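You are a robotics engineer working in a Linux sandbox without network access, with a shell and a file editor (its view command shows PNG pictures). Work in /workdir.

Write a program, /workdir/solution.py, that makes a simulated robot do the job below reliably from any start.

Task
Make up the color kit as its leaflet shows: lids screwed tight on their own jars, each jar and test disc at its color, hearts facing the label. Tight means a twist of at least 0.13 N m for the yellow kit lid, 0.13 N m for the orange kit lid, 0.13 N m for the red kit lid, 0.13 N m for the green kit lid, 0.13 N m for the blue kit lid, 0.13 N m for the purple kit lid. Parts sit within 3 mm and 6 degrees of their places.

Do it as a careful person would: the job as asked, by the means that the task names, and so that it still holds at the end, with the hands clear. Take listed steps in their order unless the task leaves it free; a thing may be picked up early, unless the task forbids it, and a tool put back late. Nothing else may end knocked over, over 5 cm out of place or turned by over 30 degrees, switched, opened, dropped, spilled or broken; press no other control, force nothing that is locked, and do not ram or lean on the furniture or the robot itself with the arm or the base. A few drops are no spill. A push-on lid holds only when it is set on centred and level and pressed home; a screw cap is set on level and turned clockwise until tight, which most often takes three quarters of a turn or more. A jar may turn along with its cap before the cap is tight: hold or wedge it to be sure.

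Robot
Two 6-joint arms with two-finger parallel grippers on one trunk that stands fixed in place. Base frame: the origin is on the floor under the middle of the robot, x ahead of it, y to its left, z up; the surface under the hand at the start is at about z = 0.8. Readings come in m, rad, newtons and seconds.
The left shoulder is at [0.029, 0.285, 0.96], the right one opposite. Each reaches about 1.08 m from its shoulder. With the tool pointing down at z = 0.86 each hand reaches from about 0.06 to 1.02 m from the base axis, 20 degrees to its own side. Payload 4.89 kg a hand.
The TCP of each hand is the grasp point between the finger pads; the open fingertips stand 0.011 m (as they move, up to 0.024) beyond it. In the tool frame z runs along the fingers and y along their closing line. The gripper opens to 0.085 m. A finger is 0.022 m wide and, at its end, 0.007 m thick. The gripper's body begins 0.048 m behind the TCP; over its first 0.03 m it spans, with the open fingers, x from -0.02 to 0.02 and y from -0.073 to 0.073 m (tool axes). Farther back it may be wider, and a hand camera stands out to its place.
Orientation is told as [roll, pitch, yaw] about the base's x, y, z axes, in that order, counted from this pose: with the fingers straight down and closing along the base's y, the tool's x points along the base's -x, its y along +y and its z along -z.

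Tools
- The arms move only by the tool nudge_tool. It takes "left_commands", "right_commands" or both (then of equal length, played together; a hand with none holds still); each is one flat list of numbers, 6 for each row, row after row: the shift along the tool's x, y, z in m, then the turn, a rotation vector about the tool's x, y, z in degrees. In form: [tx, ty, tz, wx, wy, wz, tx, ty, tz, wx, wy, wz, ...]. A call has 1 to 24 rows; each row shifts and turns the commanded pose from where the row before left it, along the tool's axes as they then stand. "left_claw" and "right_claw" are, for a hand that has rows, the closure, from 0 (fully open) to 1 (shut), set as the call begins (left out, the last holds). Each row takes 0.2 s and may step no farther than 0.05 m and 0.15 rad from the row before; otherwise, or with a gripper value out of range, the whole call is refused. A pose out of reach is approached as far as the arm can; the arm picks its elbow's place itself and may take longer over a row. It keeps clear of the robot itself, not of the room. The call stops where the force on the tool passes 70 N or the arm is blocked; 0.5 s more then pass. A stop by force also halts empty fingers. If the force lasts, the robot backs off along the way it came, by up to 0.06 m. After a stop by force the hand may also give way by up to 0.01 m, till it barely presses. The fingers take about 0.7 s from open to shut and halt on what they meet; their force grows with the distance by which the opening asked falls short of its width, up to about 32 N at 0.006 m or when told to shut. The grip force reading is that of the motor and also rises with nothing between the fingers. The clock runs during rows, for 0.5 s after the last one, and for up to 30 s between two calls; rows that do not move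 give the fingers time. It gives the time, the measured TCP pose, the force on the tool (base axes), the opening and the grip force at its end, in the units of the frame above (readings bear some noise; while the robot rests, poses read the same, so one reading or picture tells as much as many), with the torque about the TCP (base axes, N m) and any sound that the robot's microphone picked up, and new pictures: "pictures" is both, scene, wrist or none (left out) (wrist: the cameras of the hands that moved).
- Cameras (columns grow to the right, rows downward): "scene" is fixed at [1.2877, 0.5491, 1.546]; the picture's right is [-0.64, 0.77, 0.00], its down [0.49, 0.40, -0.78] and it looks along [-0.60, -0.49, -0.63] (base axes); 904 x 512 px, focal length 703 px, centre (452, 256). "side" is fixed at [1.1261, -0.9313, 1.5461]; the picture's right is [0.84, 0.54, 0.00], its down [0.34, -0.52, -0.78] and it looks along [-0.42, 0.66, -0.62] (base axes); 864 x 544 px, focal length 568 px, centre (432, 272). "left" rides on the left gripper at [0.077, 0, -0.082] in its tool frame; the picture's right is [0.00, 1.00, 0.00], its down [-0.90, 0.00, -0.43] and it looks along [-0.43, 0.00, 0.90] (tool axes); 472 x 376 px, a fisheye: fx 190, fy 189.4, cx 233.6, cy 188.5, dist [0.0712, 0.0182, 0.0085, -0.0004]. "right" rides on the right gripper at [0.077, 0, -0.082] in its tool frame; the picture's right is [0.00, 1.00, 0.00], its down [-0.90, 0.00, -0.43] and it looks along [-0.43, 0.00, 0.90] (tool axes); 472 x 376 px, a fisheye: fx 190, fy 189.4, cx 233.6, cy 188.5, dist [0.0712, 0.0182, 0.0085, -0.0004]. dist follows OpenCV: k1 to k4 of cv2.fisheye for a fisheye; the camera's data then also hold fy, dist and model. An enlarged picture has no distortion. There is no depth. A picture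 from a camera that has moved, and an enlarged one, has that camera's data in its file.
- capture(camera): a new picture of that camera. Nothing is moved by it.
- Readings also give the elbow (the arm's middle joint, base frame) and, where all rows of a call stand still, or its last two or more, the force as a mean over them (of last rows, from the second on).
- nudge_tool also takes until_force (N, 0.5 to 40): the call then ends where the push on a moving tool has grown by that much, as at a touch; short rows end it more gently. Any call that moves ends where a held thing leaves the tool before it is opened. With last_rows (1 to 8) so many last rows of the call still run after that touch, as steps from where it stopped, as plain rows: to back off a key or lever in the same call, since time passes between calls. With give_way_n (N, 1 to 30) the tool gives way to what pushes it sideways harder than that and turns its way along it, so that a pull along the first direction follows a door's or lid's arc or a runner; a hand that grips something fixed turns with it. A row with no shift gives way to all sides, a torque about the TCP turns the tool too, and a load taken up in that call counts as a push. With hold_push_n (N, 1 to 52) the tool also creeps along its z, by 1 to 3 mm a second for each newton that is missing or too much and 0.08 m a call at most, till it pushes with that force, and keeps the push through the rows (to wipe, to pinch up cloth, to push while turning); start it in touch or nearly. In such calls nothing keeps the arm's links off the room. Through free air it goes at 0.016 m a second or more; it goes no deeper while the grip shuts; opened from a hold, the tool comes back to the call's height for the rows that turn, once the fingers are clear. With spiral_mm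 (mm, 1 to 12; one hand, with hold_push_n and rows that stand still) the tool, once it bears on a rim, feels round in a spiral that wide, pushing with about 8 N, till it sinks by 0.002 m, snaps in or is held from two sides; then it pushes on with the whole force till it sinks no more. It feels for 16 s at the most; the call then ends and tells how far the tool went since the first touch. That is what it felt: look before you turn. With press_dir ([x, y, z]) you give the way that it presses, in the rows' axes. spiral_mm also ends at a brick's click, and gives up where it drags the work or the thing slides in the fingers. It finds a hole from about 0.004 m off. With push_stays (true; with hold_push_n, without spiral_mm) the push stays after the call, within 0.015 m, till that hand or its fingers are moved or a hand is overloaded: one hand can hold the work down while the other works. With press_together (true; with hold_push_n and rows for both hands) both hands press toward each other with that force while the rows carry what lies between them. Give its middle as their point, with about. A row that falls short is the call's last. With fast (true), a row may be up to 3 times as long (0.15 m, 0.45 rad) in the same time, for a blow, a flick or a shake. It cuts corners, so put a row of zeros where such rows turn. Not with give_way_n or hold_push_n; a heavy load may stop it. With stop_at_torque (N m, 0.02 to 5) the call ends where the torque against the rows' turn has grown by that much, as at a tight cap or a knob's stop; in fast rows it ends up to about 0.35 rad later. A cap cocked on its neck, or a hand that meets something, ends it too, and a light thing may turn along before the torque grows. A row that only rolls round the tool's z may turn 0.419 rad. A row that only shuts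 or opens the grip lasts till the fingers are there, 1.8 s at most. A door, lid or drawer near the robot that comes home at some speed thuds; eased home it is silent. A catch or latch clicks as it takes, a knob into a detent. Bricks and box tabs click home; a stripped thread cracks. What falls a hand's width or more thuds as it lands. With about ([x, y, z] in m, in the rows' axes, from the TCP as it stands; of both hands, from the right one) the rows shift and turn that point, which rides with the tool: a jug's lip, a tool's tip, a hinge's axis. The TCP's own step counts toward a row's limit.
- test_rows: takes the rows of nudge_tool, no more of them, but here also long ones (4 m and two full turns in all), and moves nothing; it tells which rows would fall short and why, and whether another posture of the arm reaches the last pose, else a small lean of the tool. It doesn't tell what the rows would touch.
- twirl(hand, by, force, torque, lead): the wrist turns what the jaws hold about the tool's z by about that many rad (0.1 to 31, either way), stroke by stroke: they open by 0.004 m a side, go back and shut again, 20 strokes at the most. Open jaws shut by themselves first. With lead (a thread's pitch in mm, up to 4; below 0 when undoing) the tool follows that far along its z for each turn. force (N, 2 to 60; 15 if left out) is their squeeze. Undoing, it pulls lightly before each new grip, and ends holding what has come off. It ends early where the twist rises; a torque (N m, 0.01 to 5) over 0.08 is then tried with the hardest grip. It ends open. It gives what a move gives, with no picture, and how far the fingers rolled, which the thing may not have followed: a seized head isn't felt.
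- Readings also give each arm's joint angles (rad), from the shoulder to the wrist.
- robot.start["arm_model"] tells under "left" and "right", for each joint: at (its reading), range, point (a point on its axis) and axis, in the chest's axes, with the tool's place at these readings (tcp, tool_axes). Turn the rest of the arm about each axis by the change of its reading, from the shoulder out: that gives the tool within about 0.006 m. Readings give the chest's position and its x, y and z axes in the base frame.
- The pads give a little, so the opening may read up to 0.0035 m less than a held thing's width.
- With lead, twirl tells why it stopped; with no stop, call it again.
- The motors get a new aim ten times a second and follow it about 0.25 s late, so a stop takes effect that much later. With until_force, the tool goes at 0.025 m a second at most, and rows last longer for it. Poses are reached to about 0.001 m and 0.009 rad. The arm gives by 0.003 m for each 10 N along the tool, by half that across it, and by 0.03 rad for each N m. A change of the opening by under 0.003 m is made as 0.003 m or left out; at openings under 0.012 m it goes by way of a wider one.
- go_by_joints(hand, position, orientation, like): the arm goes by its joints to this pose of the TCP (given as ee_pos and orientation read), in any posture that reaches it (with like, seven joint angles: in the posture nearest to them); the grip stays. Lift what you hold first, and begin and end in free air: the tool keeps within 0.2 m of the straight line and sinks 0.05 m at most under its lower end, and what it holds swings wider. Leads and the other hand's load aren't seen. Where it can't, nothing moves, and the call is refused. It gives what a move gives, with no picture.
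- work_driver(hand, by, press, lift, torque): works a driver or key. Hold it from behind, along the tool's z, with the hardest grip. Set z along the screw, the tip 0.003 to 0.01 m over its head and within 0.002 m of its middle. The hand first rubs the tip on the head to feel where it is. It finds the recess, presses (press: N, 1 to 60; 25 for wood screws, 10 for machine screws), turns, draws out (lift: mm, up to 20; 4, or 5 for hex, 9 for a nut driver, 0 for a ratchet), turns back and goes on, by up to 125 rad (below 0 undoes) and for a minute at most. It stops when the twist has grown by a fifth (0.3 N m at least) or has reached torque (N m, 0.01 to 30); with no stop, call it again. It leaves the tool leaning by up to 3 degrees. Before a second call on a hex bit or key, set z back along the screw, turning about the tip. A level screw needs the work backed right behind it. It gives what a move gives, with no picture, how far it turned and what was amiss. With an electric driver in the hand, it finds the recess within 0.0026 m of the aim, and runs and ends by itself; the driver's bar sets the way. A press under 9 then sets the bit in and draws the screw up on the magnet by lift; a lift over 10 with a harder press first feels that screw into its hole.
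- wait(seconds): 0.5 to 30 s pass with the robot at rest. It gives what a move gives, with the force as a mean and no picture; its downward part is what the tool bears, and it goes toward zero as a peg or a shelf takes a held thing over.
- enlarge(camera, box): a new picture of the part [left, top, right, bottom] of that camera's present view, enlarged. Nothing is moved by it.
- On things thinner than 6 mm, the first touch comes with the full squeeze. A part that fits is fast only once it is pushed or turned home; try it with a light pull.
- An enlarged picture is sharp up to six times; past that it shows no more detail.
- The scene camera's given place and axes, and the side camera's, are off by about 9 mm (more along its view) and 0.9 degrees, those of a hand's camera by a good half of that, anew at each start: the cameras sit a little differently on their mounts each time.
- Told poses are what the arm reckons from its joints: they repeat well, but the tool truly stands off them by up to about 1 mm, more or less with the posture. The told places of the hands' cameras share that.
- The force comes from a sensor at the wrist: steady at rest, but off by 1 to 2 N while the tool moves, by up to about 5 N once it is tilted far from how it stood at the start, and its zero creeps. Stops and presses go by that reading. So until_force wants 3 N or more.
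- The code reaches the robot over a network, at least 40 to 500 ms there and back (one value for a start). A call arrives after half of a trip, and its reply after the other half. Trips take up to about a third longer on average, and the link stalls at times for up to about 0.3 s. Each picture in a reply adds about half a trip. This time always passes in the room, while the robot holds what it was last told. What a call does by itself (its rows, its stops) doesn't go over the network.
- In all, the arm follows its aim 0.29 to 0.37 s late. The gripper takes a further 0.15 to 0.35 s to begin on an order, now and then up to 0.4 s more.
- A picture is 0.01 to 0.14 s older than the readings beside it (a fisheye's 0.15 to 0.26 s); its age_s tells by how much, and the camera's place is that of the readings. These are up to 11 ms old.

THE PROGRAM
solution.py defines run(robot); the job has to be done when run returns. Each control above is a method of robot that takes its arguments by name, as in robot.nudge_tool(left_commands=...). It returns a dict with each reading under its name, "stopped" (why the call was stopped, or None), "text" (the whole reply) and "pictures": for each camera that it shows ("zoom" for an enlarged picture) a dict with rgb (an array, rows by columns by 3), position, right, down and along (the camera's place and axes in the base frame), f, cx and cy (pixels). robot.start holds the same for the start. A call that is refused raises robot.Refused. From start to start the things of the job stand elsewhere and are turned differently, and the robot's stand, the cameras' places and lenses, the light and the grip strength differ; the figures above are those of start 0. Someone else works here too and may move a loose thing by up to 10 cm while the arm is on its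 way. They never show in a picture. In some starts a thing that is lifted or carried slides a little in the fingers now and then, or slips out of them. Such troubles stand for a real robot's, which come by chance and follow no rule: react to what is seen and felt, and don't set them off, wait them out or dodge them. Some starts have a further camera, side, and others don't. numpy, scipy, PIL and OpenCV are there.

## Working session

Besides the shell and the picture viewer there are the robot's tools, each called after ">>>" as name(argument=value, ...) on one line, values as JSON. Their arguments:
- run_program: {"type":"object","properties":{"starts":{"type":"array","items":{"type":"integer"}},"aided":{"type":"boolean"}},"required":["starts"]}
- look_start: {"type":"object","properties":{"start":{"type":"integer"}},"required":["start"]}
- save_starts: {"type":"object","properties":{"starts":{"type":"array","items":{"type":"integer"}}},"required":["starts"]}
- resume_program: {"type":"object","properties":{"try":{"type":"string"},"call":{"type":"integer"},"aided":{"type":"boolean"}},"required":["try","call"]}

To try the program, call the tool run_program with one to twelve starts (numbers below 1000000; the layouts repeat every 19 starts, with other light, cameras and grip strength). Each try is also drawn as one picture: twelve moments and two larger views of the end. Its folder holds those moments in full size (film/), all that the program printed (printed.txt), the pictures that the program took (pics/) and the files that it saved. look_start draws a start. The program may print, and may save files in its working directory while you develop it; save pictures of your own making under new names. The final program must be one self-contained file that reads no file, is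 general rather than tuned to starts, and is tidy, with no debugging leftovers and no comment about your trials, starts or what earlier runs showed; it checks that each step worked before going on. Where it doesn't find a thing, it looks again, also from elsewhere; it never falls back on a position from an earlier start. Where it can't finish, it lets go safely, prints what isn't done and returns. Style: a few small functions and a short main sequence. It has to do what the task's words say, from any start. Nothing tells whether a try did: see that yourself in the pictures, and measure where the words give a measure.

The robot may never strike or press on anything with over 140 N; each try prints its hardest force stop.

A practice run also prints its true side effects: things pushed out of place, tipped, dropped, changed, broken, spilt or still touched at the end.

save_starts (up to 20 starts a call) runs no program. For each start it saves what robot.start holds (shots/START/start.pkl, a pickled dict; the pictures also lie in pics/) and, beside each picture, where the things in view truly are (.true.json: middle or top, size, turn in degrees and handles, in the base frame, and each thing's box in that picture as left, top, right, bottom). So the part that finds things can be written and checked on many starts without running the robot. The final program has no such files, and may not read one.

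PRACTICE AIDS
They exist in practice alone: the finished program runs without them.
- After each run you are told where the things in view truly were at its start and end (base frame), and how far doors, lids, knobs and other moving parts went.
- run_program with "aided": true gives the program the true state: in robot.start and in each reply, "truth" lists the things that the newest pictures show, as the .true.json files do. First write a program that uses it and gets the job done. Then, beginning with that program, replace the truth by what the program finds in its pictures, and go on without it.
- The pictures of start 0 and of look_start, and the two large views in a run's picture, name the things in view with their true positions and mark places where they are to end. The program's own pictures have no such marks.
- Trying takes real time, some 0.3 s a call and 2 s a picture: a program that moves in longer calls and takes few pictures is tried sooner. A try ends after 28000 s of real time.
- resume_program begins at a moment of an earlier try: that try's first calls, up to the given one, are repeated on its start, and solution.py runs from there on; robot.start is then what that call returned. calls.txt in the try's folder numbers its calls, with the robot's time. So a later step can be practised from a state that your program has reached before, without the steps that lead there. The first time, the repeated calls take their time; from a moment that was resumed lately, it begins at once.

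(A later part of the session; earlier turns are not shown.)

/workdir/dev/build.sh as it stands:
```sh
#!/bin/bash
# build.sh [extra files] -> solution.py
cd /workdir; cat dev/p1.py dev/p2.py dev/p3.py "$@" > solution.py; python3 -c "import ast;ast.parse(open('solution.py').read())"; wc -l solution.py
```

```bash
cd /workdir; cat dev/p2.py
```

```text
def off_rack(rack, points):
    """How far these points lie beside the rack."""
    return np.linalg.norm(np.maximum(np.abs(rack.local(points)[..., :2]) - RACK_HALF, 0), axis=-1)


# ---------------------------------------------------------------- the parts

def grip(tips, width, yaw=180, pitch=0, roll=0):
    """The hand in a part's frame, with its fingertips at this point. They swing on an arc as they shut."""
    reach = np.sqrt(0.0575 ** 2 - (width / 2 - 0.0055) ** 2) - 0.0335
    axes = turn(np.radians(yaw) * UP) @ turn(np.radians([roll, pitch, 0]))
    return Frame(tips + reach * axes[:, 2], axes)


def viewpoint(centre, yaw, roll=0.0):
    """The hand's pose from which its camera sees this point from close by."""
    return Frame(centre, turn(yaw * UP) @ turn([roll, 0, 0])).carry(pose((-0.045, 0, 0.085)))


class Part:
    """A part of the kit. Its z is its axis; its x points to the eye and, in the rack, to the label.

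    Its slack is how far above its seat it may stop and still be past the seat's rim.
    """
    spread = (0.004, 0.004, 0.0015, 0.15, 0.15, 0.01)
    least_score, seated_score, margin, play = 0.4, 1.0, 0.04, 0.015
    held_outline = None
    shades = SHADES

    def __init__(self, color):
        self.color, self.shade = color, self.shades.get(color, color)
        self.tries, self.done = 0, False

    def __str__(self):
        return f'{self.color} {type(self).__name__.lower()}'

    def seat(self, rack):
        return rack.carry(pose(self.seat_offset + np.r_[POCKETS[self.color], 0], np.pi))

    def guesses(self, patch, eye):
        """The frames in which the part may stand to make this patch of color."""
        return [self.seen_from(pose(patch.centre).at_height(self.rest_height), eye)]

    def seen_from(self, frame, eye):
        return Frame(frame.centre, facing(frame.axis, eye - frame.centre))

    def is_it(self, view, frame):
        return True

    def colored(self, view, points):
        return color_mask(view.sample(points), self.shade)

    def viewpoint(self, frame, side):
        return viewpoint(frame.centre, 0.0)

    def stances(self, frame, side):
        """Frames of the part to lay a grip on, the preferred ones first."""
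        yaws = np.radians(sorted(range(-45, 135, 15), key=lambda yaw: abs(yaw - 60)))
        return [pose(frame.centre, side * yaw + np.pi, frame.lean) for yaw in yaws]

    def held(self, frame, grip):
        """The hand in the frame that the part is to have in its seat."""
        return grip

    def sits(self, frame, seat):
        shift = seat.local(frame.centre)
        return np.hypot(*shift[:2]) < 0.0045 and -0.006 < shift[2] < self.slack + 0.0005 and frame.tilt < 0.14


class Jar(Part):
    outline = [(None, np.vstack([arc(0.0157, 0.0022, 110, 250), arc(0.0163, 0.014, -56, 56)]))]
    held_outline = [(None, arc(0.0157, 0.0022, 110, 250)), (None, arc(0.0157, -0.012, -63, 63))]
    rest_height, patch_height, patch_size = 0.818, 0.824, ((22, 26), (46, 58))
    least_score = 0.22
    seat_offset, slack = np.array([0, 0, 0.007]), 0.004
    width = 0.037
    grips = [grip((0, 0, -0.0016), width)]

    def is_it(self, view, frame):
        return self.colored(view, frame.point(level_grid(0.008 * UP, (0.005, 0.005), 0.0005))).mean() > 0.7


class Lid(Part):
    outline = held_outline = [(None, arc(0.0163, 0.005, 0, 359))]
    rest_height, patch_height, patch_size = 0.809, 0.814, ((22, 26), (46, 58))
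    seat_offset, slack = np.array([0, 0, 0.0214]), 0.0022
    width = 0.038
    grips = [grip((0, 0, -0.0032), width)]

    def is_it(self, view, frame):
        return self.colored(view, frame.point(level_grid(0.005 * UP, (0.005, 0.005), 0.0005))).mean() < 0.5


class Disc(Part):
    """Gripped with a lean in its own plane, which keeps the wrist off the leaflet beside the disc holder."""
    outline = [(None, arc(0.01587, 0.001, -10, 190)[:, [2, 0, 1, 5, 3, 4]]), (None, heart())]
    rest_height, patch_height, patch_size = 0.826, 0.831, ((2, 20), (36, 44))
    spread = (0.004, 0.004, 0.001, 0.04, 0.04, 0.1)
    least_score, seated_score, play = 0.28, 0.6, 0.012
    shades = DISC_SHADES
    seat_offset, slack = np.array([-0.037, 0, 0.006]), 0.007
    width = 0.002
    grips = [grip((0, -0.0015, 0.004), width, yaw=-90, pitch=35), grip((0, -0.001, 0.003), width, yaw=-90, pitch=20)]

    def guesses(self, patch, eye):
        return [self.seen_from(patch.at_height(self.rest_height), eye)]

    def seen_from(self, frame, eye):
        return frame if frame.local(eye)[0] > 0 else frame.carry(pose(np.zeros(3), np.pi))

    def viewpoint(self, frame, side):
        return viewpoint(frame.centre, frame.yaw + np.pi, -0.6 if side < 0 else 0.0)

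    def stances(self, frame, side):
        """The fingers set it upright about its lower edge."""
        return [pose(frame.centre + 0.015 * frame.axes[2, 0] * heading(frame.yaw), frame.yaw)]

    def held(self, frame, grip):
        return pose(np.zeros(3), lean=(-frame.lean @ heading(frame.yaw), 0, 0)).carry(grip)

    def sits(self, frame, seat):
        shift = seat.local(frame.centre)
        return np.hypot(*shift[:2]) < 0.0045 and abs(shift[2]) < 0.003 and abs(wrap(frame.yaw - seat.yaw)) < 0.12


class Block(Part):
    """Gripped by its ends, with a lean away from the leaflet."""
    outline = [(None, rectangle((0, 0, 0.006), 0.0347, 0.0058))]
    rest_height, patch_height, patch_size = 0.812, 0.815, ((7, 58), (34, 100))
    spread = (0.004, 0.004, 0.001, 0.02, 0.02, 0.1)
    margin, slack = 0.055, 0.0018
    width = 0.0697
    grips = [grip((0, 0.005, 0.0045), width, yaw=-90, pitch=35)]

    def seat(self, rack):
        return rack.carry(pose((-0.030, -0.0881, 0.003), np.pi))

    def guesses(self, patch, eye):
        return [pose(patch.centre, patch.yaw + np.pi / 2).at_height(self.rest_height)]

    def seen_from(self, frame, eye):
        return frame

    def viewpoint(self, frame, side):
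        return self.stances(frame, side)[0].carry(self.grips[0]).backed(0.06)

    def stances(self, frame, side):
        return [pose(frame.centre, wrap(frame.yaw + 0.7, np.pi) - 0.7 + np.pi)]

    def sits(self, frame, seat):
        return super().sits(frame, seat) and abs(wrap(frame.yaw - seat.yaw, np.pi)) < 0.08


class Bottle(Part):
    """Gripped from well to its side, which keeps the wrist off the leaflet."""
    outline = [(None, np.vstack([flanks(0.0139, -0.022, 0.004), arc(0.0135, -0.0283, -49, 49, -UP)])),
               (None, arc(0.0122, 0.016, -49, 49, UP)), ('white', arc(0.0114, 0.0283, 110, 250))]
    rest_height, patch_height, patch_size = 0.833, 0.824, ((12, 22), (40, 75))
    spread = (0.005, 0.005, 0.002, 0.15, 0.15, 0.01)
    margin, slack = 0.05, 0.006
    width = 0.0276
    grips = [grip((0.0045, 0, -0.001), width, pitch=55)]

    def seat(self, rack):
        return rack.carry(pose((0.0478, -0.0878, 0.018), -np.pi / 2))

    def viewpoint(self, frame, side):
        return pose(frame.centre, -np.pi / 2).carry(self.grips[0]).backed(0.055)

    def stances(self, frame, side):
        return [pose(frame.centre, -np.pi / 2, frame.lean)]


def candidates(view, rack, part):
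    """Patches of the part's color and size that the camera sees fairly steeply, the nearest first."""
    points = level_grid(rack.at_height(part.patch_height).centre, (0.22, 0.55), 0.001)
    mask = cv2.morphologyEx(part.colored(view, points).astype(np.uint8), cv2.MORPH_CLOSE, np.ones((3, 3)))
    cv2.drawContours(mask, cv2.findContours(mask, cv2.RETR_EXTERNAL, cv2.CHAIN_APPROX_SIMPLE)[0], -1, 1, -1)
    found = [(np.linalg.norm((patch.centre - view.eye.centre)[:2]), patch)
             for patch in patches(mask, points, *part.patch_size)]
    return [patch for distance, patch in sorted(found, key=lambda pair: pair[0]) if distance < 0.32]


def clutter(view, rack, frame):
    """Points of the things that stand round a part."""
    points = level_grid(frame.at_height(RACK_TOP).centre, (0.09, 0.09), 0.003)
    rgb = view.sample(points)
    taken = np.any([color_mask(rgb, shade) for shade in [*SHADES.values(), 'graphite']], 0)
    taken |= off_rack(rack, points) == 0
    return points[taken & (np.linalg.norm((points - frame.centre)[..., :2], axis=-1) > 0.032)]


def rank_grasps(grasps, obstacles):
    """Sorts poses of the hand by the room for the fingers and by how level they close."""
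    def merit(hand):
        fingers = hand.point([(x, y, -0.02) for x in (-0.011, 0.011) for y in (-0.045, -0.034, 0.034, 0.045)])
        room = cdist(fingers[:, :2], obstacles[:, :2]).min(initial=0.02)
        return round(room - 0.1 * abs(hand.axes[2, 1]), 2)

    return sorted(grasps, key=merit, reverse=True)


# ---------------------------------------------------------------- an arm

def hand_in(readings, side):
    """The hand's frame: at the grasp point, with z up the wrist and y along the fingers' closing line."""
    axes = Rotation.from_euler('xyz', readings[f'{side}_orientation']).as_matrix()
    return Frame(np.array(readings[f'{side}_ee_pos']), axes)


class Arm:
    """One arm with its gripper and camera."""

    def __init__(self, robot, side, readings):
        self.robot, self.side, self.readings = robot, side, readings
        self.sign = 1 if side == 'left' else -1
        self.shoulder = np.add(robot.start['arm_model'][side]['point'][0], robot.start['chest position'])
        self.first_picture, self.first_hand = robot.start['pictures'][side], hand_in(robot.start, side)
        self.gains, self.mount = white_balance(self.first_picture), np.zeros(6)

    def call(self, tool, **args):
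        try:
            reply = getattr(self.robot, tool)(**args)
        except self.robot.Refused as refusal:
            raise Trouble(f'{tool} was refused: {refusal}') from refusal
        self.readings.update(reply)
        return reply

    def read(self, name):
        return np.array(self.readings[f'{self.side}_{name}'])

    @property
    def hand(self):
        return hand_in(self.readings, self.side)

    @property
    def middle_yaw(self):
        """The hand's yaw with the wrist in the middle of its range."""
        return -self.sign * self.read('joint angles')[0]

    def reach(self, hands):
        """How far the wrist has to go from the shoulder for these poses."""
        return max(np.linalg.norm(hand.point(0.26 * UP) - self.shoulder) for hand in hands)

    def play(self, rows, opening=None, **options):
        """Runs rows, in as many calls as they need; returns why they were stopped, or None."""
        if opening is not None:
            options[f'{self.side}_claw'] = float(np.clip(1 - opening / FULL_OPENING, 0, 1))
        for first in range(0, len(rows), 24):
            options[f'{self.side}_commands'] = np.ravel(rows[first:first + 24]).astype(float).tolist()
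            stopped = self.call('nudge_tool', **options)['stopped']
            if stopped:
                return stopped
        return None

    def rows_through(self, legs, swing):
        """Rows that take the hand through (pose, step length) legs without overwinding the wrist."""
        def numbers(frame, near):
            return np.r_[frame.centre, near + wrap(frame.yaw - near), frame.lean]

        rows, axes = [], self.hand.axes @ TOOL_DOWN
        last = numbers(self.hand, self.middle_yaw + self.sign * self.read('joint angles')[6])
        for goal, step in legs:
            change = numbers(goal, self.middle_yaw) - last
            length = max(np.linalg.norm(change[:3]) / step, (abs(change[3]) + np.linalg.norm(change[4:])) / swing)
            count = max(1, int(np.ceil(length)))
            for _ in range(count):
                last = last + change / count
                ahead = pose(last[:3], last[3], last[4:]).axes @ TOOL_DOWN
                rows.append(np.r_[axes.T @ change[:3] / count, Rotation.from_matrix(axes.T @ ahead).as_rotvec(True)])
                axes = ahead
        return rows

    def move(self, goal, opening=None):
        """Goes straight to a pose through free air."""
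        for _ in range(2):
            rows = self.rows_through([(goal, 0.045)], 0.3) + [np.zeros(6)]
            stopped = self.play(rows, opening, fast=bool(np.linalg.norm(np.array(rows)[:, 3:], axis=1).max() > 8.5))
            if not stopped:
                return
            if 'left the tool' not in stopped:
                break
        raise Trouble(f'the {self.side} arm was stopped: {stopped}')

    def feel(self, *legs):
        """Goes slowly through (pose, step length) legs; tells whether the hand touched something."""
        return bool(self.play(self.rows_through(legs, 0.1), until_force=4))

    def push_down(self, rows, **options):
        self.play([np.zeros(6)] * rows, hold_push_n=8, press_dir=(self.hand.axes[2] @ -TOOL_DOWN).tolist(), **options)

    def set_fingers(self, opening):
        self.play([np.zeros(6)], opening)

    def rise(self, height):
        """Backs the hand out along its own axis and, once it is clear of all things, goes straight up."""
        rise = min(height, CLEAR_HEIGHT) - self.hand.centre[2]
        if rise > 0.005:
            self.move(self.hand.backed(rise))
        if self.hand.centre[2] < height - 0.02:
            self.move(self.hand.at_height(height))

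    def travel(self, goal, opening=None):
        """Goes to a pose over the things on the table."""
        self.rise(goal.centre[2])
        if self.hand.centre[2] > goal.centre[2] + 0.06:
            self.move(goal.at_height(self.hand.centre[2]), opening)
        self.move(goal, opening)

    def park(self):
        self.travel(pose((0.42, self.sign * 0.48, 1.15)))

    def look(self):
        return View(self.call('capture', camera=self.side)['pictures'][self.side], self.gains, self.mount)

    def zoom(self, points, margin):
        """An enlarged picture that holds these points and a margin round them."""
        lens, ride = dict(self.first_picture), self.hand.axes @ self.first_hand.axes.T
        lens.update({k: ride @ lens[k] for k in ('right', 'down', 'along')}, position=self.hand.point(CAMERA_ON_HAND))
        points = np.reshape(points, (-1, 3))
        uv = View(lens, self.gains, self.mount).project(points)
        pad = margin * lens['f'] / np.linalg.norm(points.mean(0) - lens['position'])
        size = np.array(lens['rgb'].shape[1::-1])
        box = np.r_[np.clip(uv.min(0) - pad, 0, size - 40), np.clip(uv.max(0) + pad, 40, size)]
        reply = self.call('enlarge', camera=self.side, box=box.round().astype(int).tolist())
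        return View(reply['pictures']['zoom'], self.gains, self.mount)
```

```bash
cd /workdir; cat dev/p3.py; cat dev/hooks.py
```

```text
# ---------------------------------------------------------------- the job

class Job:
    """The two arms, of which one works at a time, and what is known of the rack."""

    def __init__(self, robot):
        readings = dict(robot.start)
        self.arms = self.right, self.left = [Arm(robot, side, readings) for side in ('right', 'left')]
        self.arm, self.rack = None, None
        self.lookouts = list(LOOKOUTS)

    def use(self, arm):
        """Hands the table over to this arm."""
        if arm is not self.arm:
            next(other for other in self.arms if other is not arm).park()
            self.arm = arm
        return arm

    def arm_for(self, hands):
        """The left arm, which is clear of the leaflet, if it reaches these poses; else the one with the shorter way."""
        if self.left.reach(hands) < EASY_REACH:
            return self.left
        return min(self.arms, key=lambda arm: arm.reach(hands))

    def labels(self):
        return self.rack.point(list(LABELS.values()))

    def search_rack(self):
        """Finds the rack roughly, from where the hand is or else from higher up."""
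        for x, y in (None, None), (0.65, 0.0), (0.55, 0.12), (0.75, -0.1), (0.5, -0.1):
            if x is not None:
                self.arm.travel(pose((x, y, 1.1)))
            rack = spot_rack(self.arm.look())
            if rack:
                self.rack = rack
                return
        raise Trouble('the rack is not in sight')

    def calibrate(self):
        """Learns how the working arm's camera sits on its hand, from five views of the labels."""
        for _ in range(4):
            self.search_rack()
            sightings = []
            for yaw, y, z in (0, 0, 1.02), (np.pi / 2, 0, 0.9), (0, 0.07, 0.92), (0, -0.07, 0.92), (-np.pi / 2, 0, 0.9):
                self.arm.travel(pose(self.labels().mean(0) + 0.047 * heading(yaw) + (0, y, 0), yaw).at_height(z))
                view = self.arm.zoom(self.labels(), 0.035)
                self.rack = spot_rack(view) or self.rack
                sightings.append((view, read_labels(view, self.rack)))
            if all(len(marks) >= 4 for _, marks in sightings):
                mount, misfit = fit_mount(sightings, self.rack)
                if misfit < 0.3:
                    self.arm.mount = mount
                    return
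        raise Trouble(f'the {self.arm.side} camera could not be calibrated')

    def read_rack(self):
        """Measures the rack exactly, from where no jar or disc hides its labels."""
        for z in CLEAR_HEIGHT, CLEAR_HEIGHT, 0.98, 1.04:
            self.arm.travel(self.rack.carry(pose((0.037, 0.028, z - RACK_TOP))))
            view = self.arm.zoom(self.labels(), 0.035)
            marks = read_labels(view, self.rack)
            if len(marks) >= 3:
                self.rack = fit_rack(view, self.rack, marks)
                if np.abs(label_errors(view, self.rack, marks)).mean() < 0.4:
                    return
            self.search_rack()
        raise Trouble('the labels of the rack cannot be read')

    def rack_stands(self):
        """Tells whether some label is in sight, and those in sight are where the rack was last seen."""
        view = self.arm.zoom(self.labels(), 0.02)
        marks = read_labels(view, self.rack)
        return bool(marks) and np.abs(label_errors(view, self.rack, marks)).mean() < 1.0

    def sight(self, part, guesses, outline=None):
        """The frame near one of these guesses that fits an enlarged picture best, and its score; 1 or more is good.

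        A fit that keeps the guess's lean is favoured over one that is free to tilt.
        """
        view, fits = self.arm.zoom(guesses[0].centre, part.margin), []
        for guess, (freedom, favour) in itertools.product(guesses, ((1.0, 1.0), (0.1, 1.15))):
            frame, scores = fit_outline(view, outline or part.outline, part.shade, part.seen_from(guess, view.eye.centre),
                                        np.multiply(part.spread, (1, 1, 1, freedom, freedom, 1)))
            score = part.is_it(view, frame) * np.mean(scores) / part.least_score
            fits.append((score * favour, frame, score))
        return max(fits, key=lambda fit: fit[0])[1:]

    def side_of(self, frame):
        return 1 if frame.centre[1] > self.rack.centre[1] or not off_rack(self.rack, frame.centre) else -1

    def inspect(self, part, guess, least_score=1.0):
        """Measures a part from close by; None if it is not there."""
        self.arm.travel(part.viewpoint(guess, self.side_of(guess)), opening=0.07)
        frame, score = self.sight(part, [guess])
        return frame if score > least_score else None

    def search(self, part):
        """The part's rough frame and the clutter round it, from the first lookout that shows it."""
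        for x, y, z in list(self.lookouts):
            lookout = pose(self.rack.centre + (x, y, 0)).at_height(z)
            self.use(self.arm_for([lookout])).travel(lookout, opening=FULL_OPENING)
            view = self.arm.look()
            found = [patch for patch in candidates(view, self.rack, part) if part.tries or off_rack(self.rack, patch.centre)]
            fits = [self.sight(part, part.guesses(patch, view.eye.centre)) for patch in found[:5]]
            frame, score = max(fits, key=lambda fit: fit[1], default=(None, 0))
            if score > 1:
                self.lookouts.sort(key=lambda other: abs(other[1] - y))
                return frame, clutter(view, self.rack, frame)
        raise Trouble('not found')

    def choose_grip(self, part, frame):
        """The first of the part's grips with which one arm reaches both it and its seat; that arm takes over."""
        side = self.side_of(frame)
        for grip in part.grips:
            hands = [end.carry(grip) for end in (part.stances(frame, side)[0], part.seat(self.rack))]
            hands.append(part.viewpoint(frame, side))
            arm = self.arm_for(hands)
            if arm.reach(hands) < FULL_REACH:
                break
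        if arm is not self.arm:
            self.use(arm)
            self.read_rack()
        return grip

    def take(self, part, grasp):
        """Shuts the fingers on a part and lifts it."""
        arm, above = self.arm, grasp.backed(0.055)
        arm.move(above, opening=part.width + part.play)
        if arm.feel((above, 0.004), (grasp, 0.004)) and np.linalg.norm(arm.hand.centre - grasp.centre) > 0.002:
            raise Trouble('the fingers met something')
        arm.set_fingers(0)
        arm.move(arm.hand.shifted(0.02 * UP))
        self.check_hold(part)

    def pick(self, part):
        """Finds a part and lifts it; returns the hand's pose at the grasp and in the part's frame."""
        rough, obstacles = self.search(part)
        grip = self.choose_grip(part, rough)
        frame = self.inspect(part, rough)
        if not frame:
            raise Trouble('gone from where it was seen')
        grasps = rank_grasps([stance.carry(grip) for stance in part.stances(frame, self.side_of(frame))], obstacles)
        grasp = grasps[2 * part.tries % len(grasps)]
        part.tries += 1
        self.take(part, grasp)
        return grasp, part.held(frame, grip)

    def holds(self, part):
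        return max(part.width - 0.004, 0.0005) < self.arm.read('gripper_width') < part.width + 0.003

    def check_hold(self, part):
        if not self.holds(part):
            raise Trouble('not in the fingers')

    def lower(self, part, goal):
        """Lowers the held part to this pose of the hand, feeling round on a rim; tells whether it got there."""
        arm = self.arm
        arm.feel(*[(goal.shifted(z * UP), step) for z, step in ((0.03, 0.004), (0.012, 0.004), (-0.006, 0.002))])
        for rows, options, slack in (8, {}, 0.0015), (2, {'spiral_mm': 3}, part.slack):
            self.check_hold(part)
            if arm.hand.centre[2] > goal.centre[2] + slack:
                arm.push_down(rows, **options)
        return arm.hand.centre[2] < goal.centre[2] + part.slack

    def hover(self, part, held):
        """Carries the held part to a little above its seat."""
        self.arm.travel(part.seat(self.rack).carry(held).shifted(0.05 * UP))
        self.check_hold(part)

    def insert(self, part, held):
        """Lowers the held part into its seat; tells whether it went in."""
        arm = self.arm
        self.hover(part, held)
        if not self.rack_stands():
            self.read_rack()
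            self.hover(part, held)
        if part.held_outline:
            frame, score = self.sight(part, [arm.hand.carry(held.inverse())], part.held_outline)
            if score > 0.6:
                held = part.seen_from(frame, arm.hand.point(CAMERA_ON_HAND)).inverse().carry(arm.hand)
        return self.lower(part, part.seat(self.rack).carry(held))

    def let_go(self, part):
        self.arm.set_fingers(part.width + 0.009)
        self.arm.rise(CLEAR_HEIGHT)

    def put(self, part):
        """Takes a part to its seat; one that will not go in is set back."""
        grasp, held = self.pick(part)
        try:
            if not any(self.insert(part, held) for _ in range(3)):
                raise Trouble('it does not go into its place')
        except Trouble:
            if self.holds(part):
                self.arm.travel(grasp.shifted(0.02 * UP).backed(0.06))
                self.arm.move(grasp.shifted(0.03 * UP))
                self.lower(part, grasp)
            raise
        finally:
            self.let_go(part)

    def seated(self, part):
        """The part's frame if it sits in its place."""
        self.read_rack()
        seat = part.seat(self.rack)
        frame = self.inspect(part, seat, part.seated_score)
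        return frame if frame and part.sits(frame, seat) else None

    def stroke(self, frame, press):
        """Turns a lid clockwise under the fingertips, whose push also holds the jar; tells whether it is tight."""
        arm = self.arm
        top = pose(frame.point((0, 0, 0.029)), arm.middle_yaw + np.radians(162))
        arm.move(top.shifted(0.012 * UP), opening=0.024)
        if not arm.feel((top.shifted(0.008 * UP), 0.004), (top.shifted(-0.008 * UP), 0.002)):
            raise Trouble('the lid is gone')
        arm.play([np.zeros(6)] * 6, hold_push_n=press)
        stopped = arm.play([(0, 0, 0, 0, 0, 18)] * 18, hold_push_n=press, stop_at_torque=TIGHTENING_TWIST)
        arm.play([(0, 0, -0.025, 0, 0, 0)] * 2)
        return 'torque' in (stopped or '')

    def screw(self, lid):
        """Screws a lid down until two strokes in a row end at the tightening twist."""
        frame, stops = self.seated(lid), 0
        for press in 25, 40, 40, 40, 40, 40:
            if not frame:
                raise Trouble('not on its jar')
            stops = stops + 1 if self.stroke(frame, press) else 0
            if stops > 1 and frame.centre[2] < lid.seat(self.rack).centre[2] - 0.001:
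                return
            frame = self.inspect(lid, frame)
        raise Trouble('it does not get tight')

    def make(self, part):
        """Puts a part in its place and checks it there, trying again where a step fails."""
        for _ in range(ATTEMPTS):
            try:
                if not (part.tries and self.seated(part)):
                    self.put(part)
                if isinstance(part, Lid):
                    self.screw(part)
                if not self.seated(part):
                    raise Trouble('not in its place')
                part.done = True
                return
            except Trouble as trouble:
                print(f'{part}: {trouble}')
                self.arm.set_fingers(part.width + part.play)
                self.arm.rise(CLEAR_HEIGHT)

    def make_all(self, parts):
        """Makes the parts that are not done, then checks all again but the jars, for which their lids vouch."""
        for part in parts:
            lacks_jar = isinstance(part, Lid) and not any(
                isinstance(jar, Jar) and jar.color == part.color and jar.done for jar in parts)
            if not part.done and not lacks_jar:
                self.make(part)
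        for part in parts:
            part.done = part.done and (isinstance(part, Jar) or bool(self.seated(part)))


def run(robot):
    job = Job(robot)
    parts = [kind(color) for kind in (Jar, Lid, Disc) for color in SHADES] + [Bottle('green'), Block('graphite')]
    try:
        for arm in job.arms:
            job.use(arm)
            job.calibrate()
        job.read_rack()
        for _ in range(2):
            if not all(part.done for part in parts):
                job.make_all(parts)
        job.arm.park()
    except Trouble as trouble:
        print(trouble)
    undone = ', '.join(str(part) for part in parts if not part.done)
    print(f'Not done: {undone}.' if undone else 'The kit is made up.')


# ======== development hooks
import time, pickle, json
T0=time.time(); N=[0]; NP=[0]; LAST={}
np.set_printoptions(suppress=True,linewidth=250)
def fr(f): return '%s y%.1f t%.1f'%((np.array(f.centre)*1000).round(1).tolist(),np.degrees(f.yaw),np.degrees(f.tilt))
def rl(f): return 'roll %.1f lean %.1f'%tuple(np.degrees(f.lean@turn(f.yaw*UP))[:2])
LOG=open('log.txt','w')
def log(*a): print('[%d]'%N[0],*a,file=LOG,flush=True)
_print=print
def print(*a,**k):
    _print(*a,**k)
    if 'file' not in k: _print('[%d] !!'%N[0],*a,file=LOG,flush=True)
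_call=Arm.call
def call(self,tool,**args):
    r=_call(self,tool,**args); N[0]+=1; h=self.side
    if tool in('capture','enlarge'):
        pic=list(r['pictures'].values())[0]; NP[0]=N[0]
        cv2.imwrite('p%04d.png'%N[0],pic['rgb'][:,:,::-1])
        pickle.dump(dict(pic={k:v for k,v in pic.items() if k!='rgb'},gains=self.gains,mount=self.mount,side=h,rack=tuple(LAST['job'].rack or ()),readings={k:v for k,v in self.readings.items() if k not in('pictures','arm_model')}),open('p%04d.pkl'%N[0],'wb'))
        for k in [k for k in LAST if k!='job']: del LAST[k]
        for t in r.get('truth',[]): LAST[t['name']]=t
    else:
        opts={k:v for k,v in args.items() if k in('until_force','hold_push_n','stop_at_torque','spiral_mm')}
        extra=[x[:110] for x in r['text'].split('\n') if x and not x.startswith(('hardest','stops so','truth','left_','right_','left j','right j','chest','clock','stopped'))]
        if tool=='wait': pass
        elif opts or r['stopped'] or extra or len(args.get(h+'_commands',[]))==6 and h+'_claw' in args:
            log('   ',h[0],list(opts.values()),fr(self.hand),'F',r[h+'_force'],'Tz',r[h+'_torque'][2],'w',r[h+'_gripper_width'],(r['stopped'] or '').replace('stopped in ','').replace(h+' hand','').replace('the force on the tool changed','F')[:40],extra or '')
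    return r
Arm.call=call
_fit=fit_outline
def fit_outline(view,outline,color,guess,spread,count=300):
    f,s=_fit(view,outline,color,guess,spread,count)
    if 0: log('    fit',color,fr(f),np.round(s,2),'d',((f.centre-guess.centre)*1000).round(1))
    return f,s
_mount=fit_mount
def fit_mount(s,r):
    m,e=_mount(s,r); log('mount',m.round(4),round(e,2),[len(k) for _,k in s]); return m,e
def tname(part):
    k=type(part).__name__
    return {'Jar':'%s kit jar','Lid':'%s kit lid','Disc':'%s test disc','Block':'%s block','Bottle':'%s kit bottle'}[k]%part.color
def wrapm(name):
    f=getattr(Job,name)
    def g(self,*a,**k):
        LAST['job']=self
        if name=='make':
            log('==',a[0],'clock',self.arm.readings['clock'],'real %.0f'%(time.time()-T0))
            json.dump(dict(part=str(a[0]),rack=[*self.rack.centre[:2],self.rack.yaw],arm=self.arm.side,arms={s:[x.gains.tolist(),x.mount.tolist()] for x in self.arms for s in [x.side]}),open('state%04d.json'%N[0],'w'))
        r=f(self,*a,**k)
        if name=='read_rack':
            t=LAST.get('color kit rack'); log('  rack',fr(self.rack),t and (t['centre'],t['yaw']))
        if name=='sight':
            t=LAST.get(tname(a[0])); log('  sight %.1f'%r[1],fr(r[0]),rl(r[0]) if isinstance(a[0],Disc) else '',t and ('true',(np.array(t['centre'])*1000).round().tolist(),t['yaw'],t.get('tilt')) or '')
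        if name=='take': log('  grasp',self.arm.side,fr(a[1]),'reach %.2f'%self.arm.reach([a[1]]))
        if name=='seated': log('  seated',a[0],bool(r),r and (a[0].seat(self.rack).local(r.centre)*1000).round(1))
        if name in('insert','stroke','rack_stands'): log('  '+name,r)
        return r
    setattr(Job,name,g)
for n in('make','read_rack','sight','seated','insert','stroke','calibrate','pick','take','rack_stands'): wrapm(n)
def restore(robot,state,first):
    for s in('left','right'):
        robot.start.setdefault('pictures',{})
    job=Job.__new__(Job); readings=dict(robot.start); job.arms=[]; LAST['job']=job
    for s in('right','left'):
        a=Arm.__new__(Arm); a.robot,a.side,a.readings=robot,s,readings; a.sign=1 if s=='left' else -1
        a.shoulder=np.array([0.06,0.42*a.sign,0.96]); a.gains,a.mount=map(np.array,state['arms'][s]); job.arms.append(a)
        a.first_picture=robot.capture(camera=s)['pictures'][s]; a.first_hand=hand_in(readings,s); N[0]+=1
    N[0]+=first
    job.arm=job.arms[state['arm']=='left']; job.rack=rack_at(*state['rack']); job.lookouts=list(LOOKOUTS)
    return job
```

```bash
cd /workdir; dev/build.sh dev/hooks.py; nproc; free -g | head -2
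```

```text
1022 solution.py
2
               total        used        free      shared  buff/cache   available
Mem:               3           0           3           0           0           3
```

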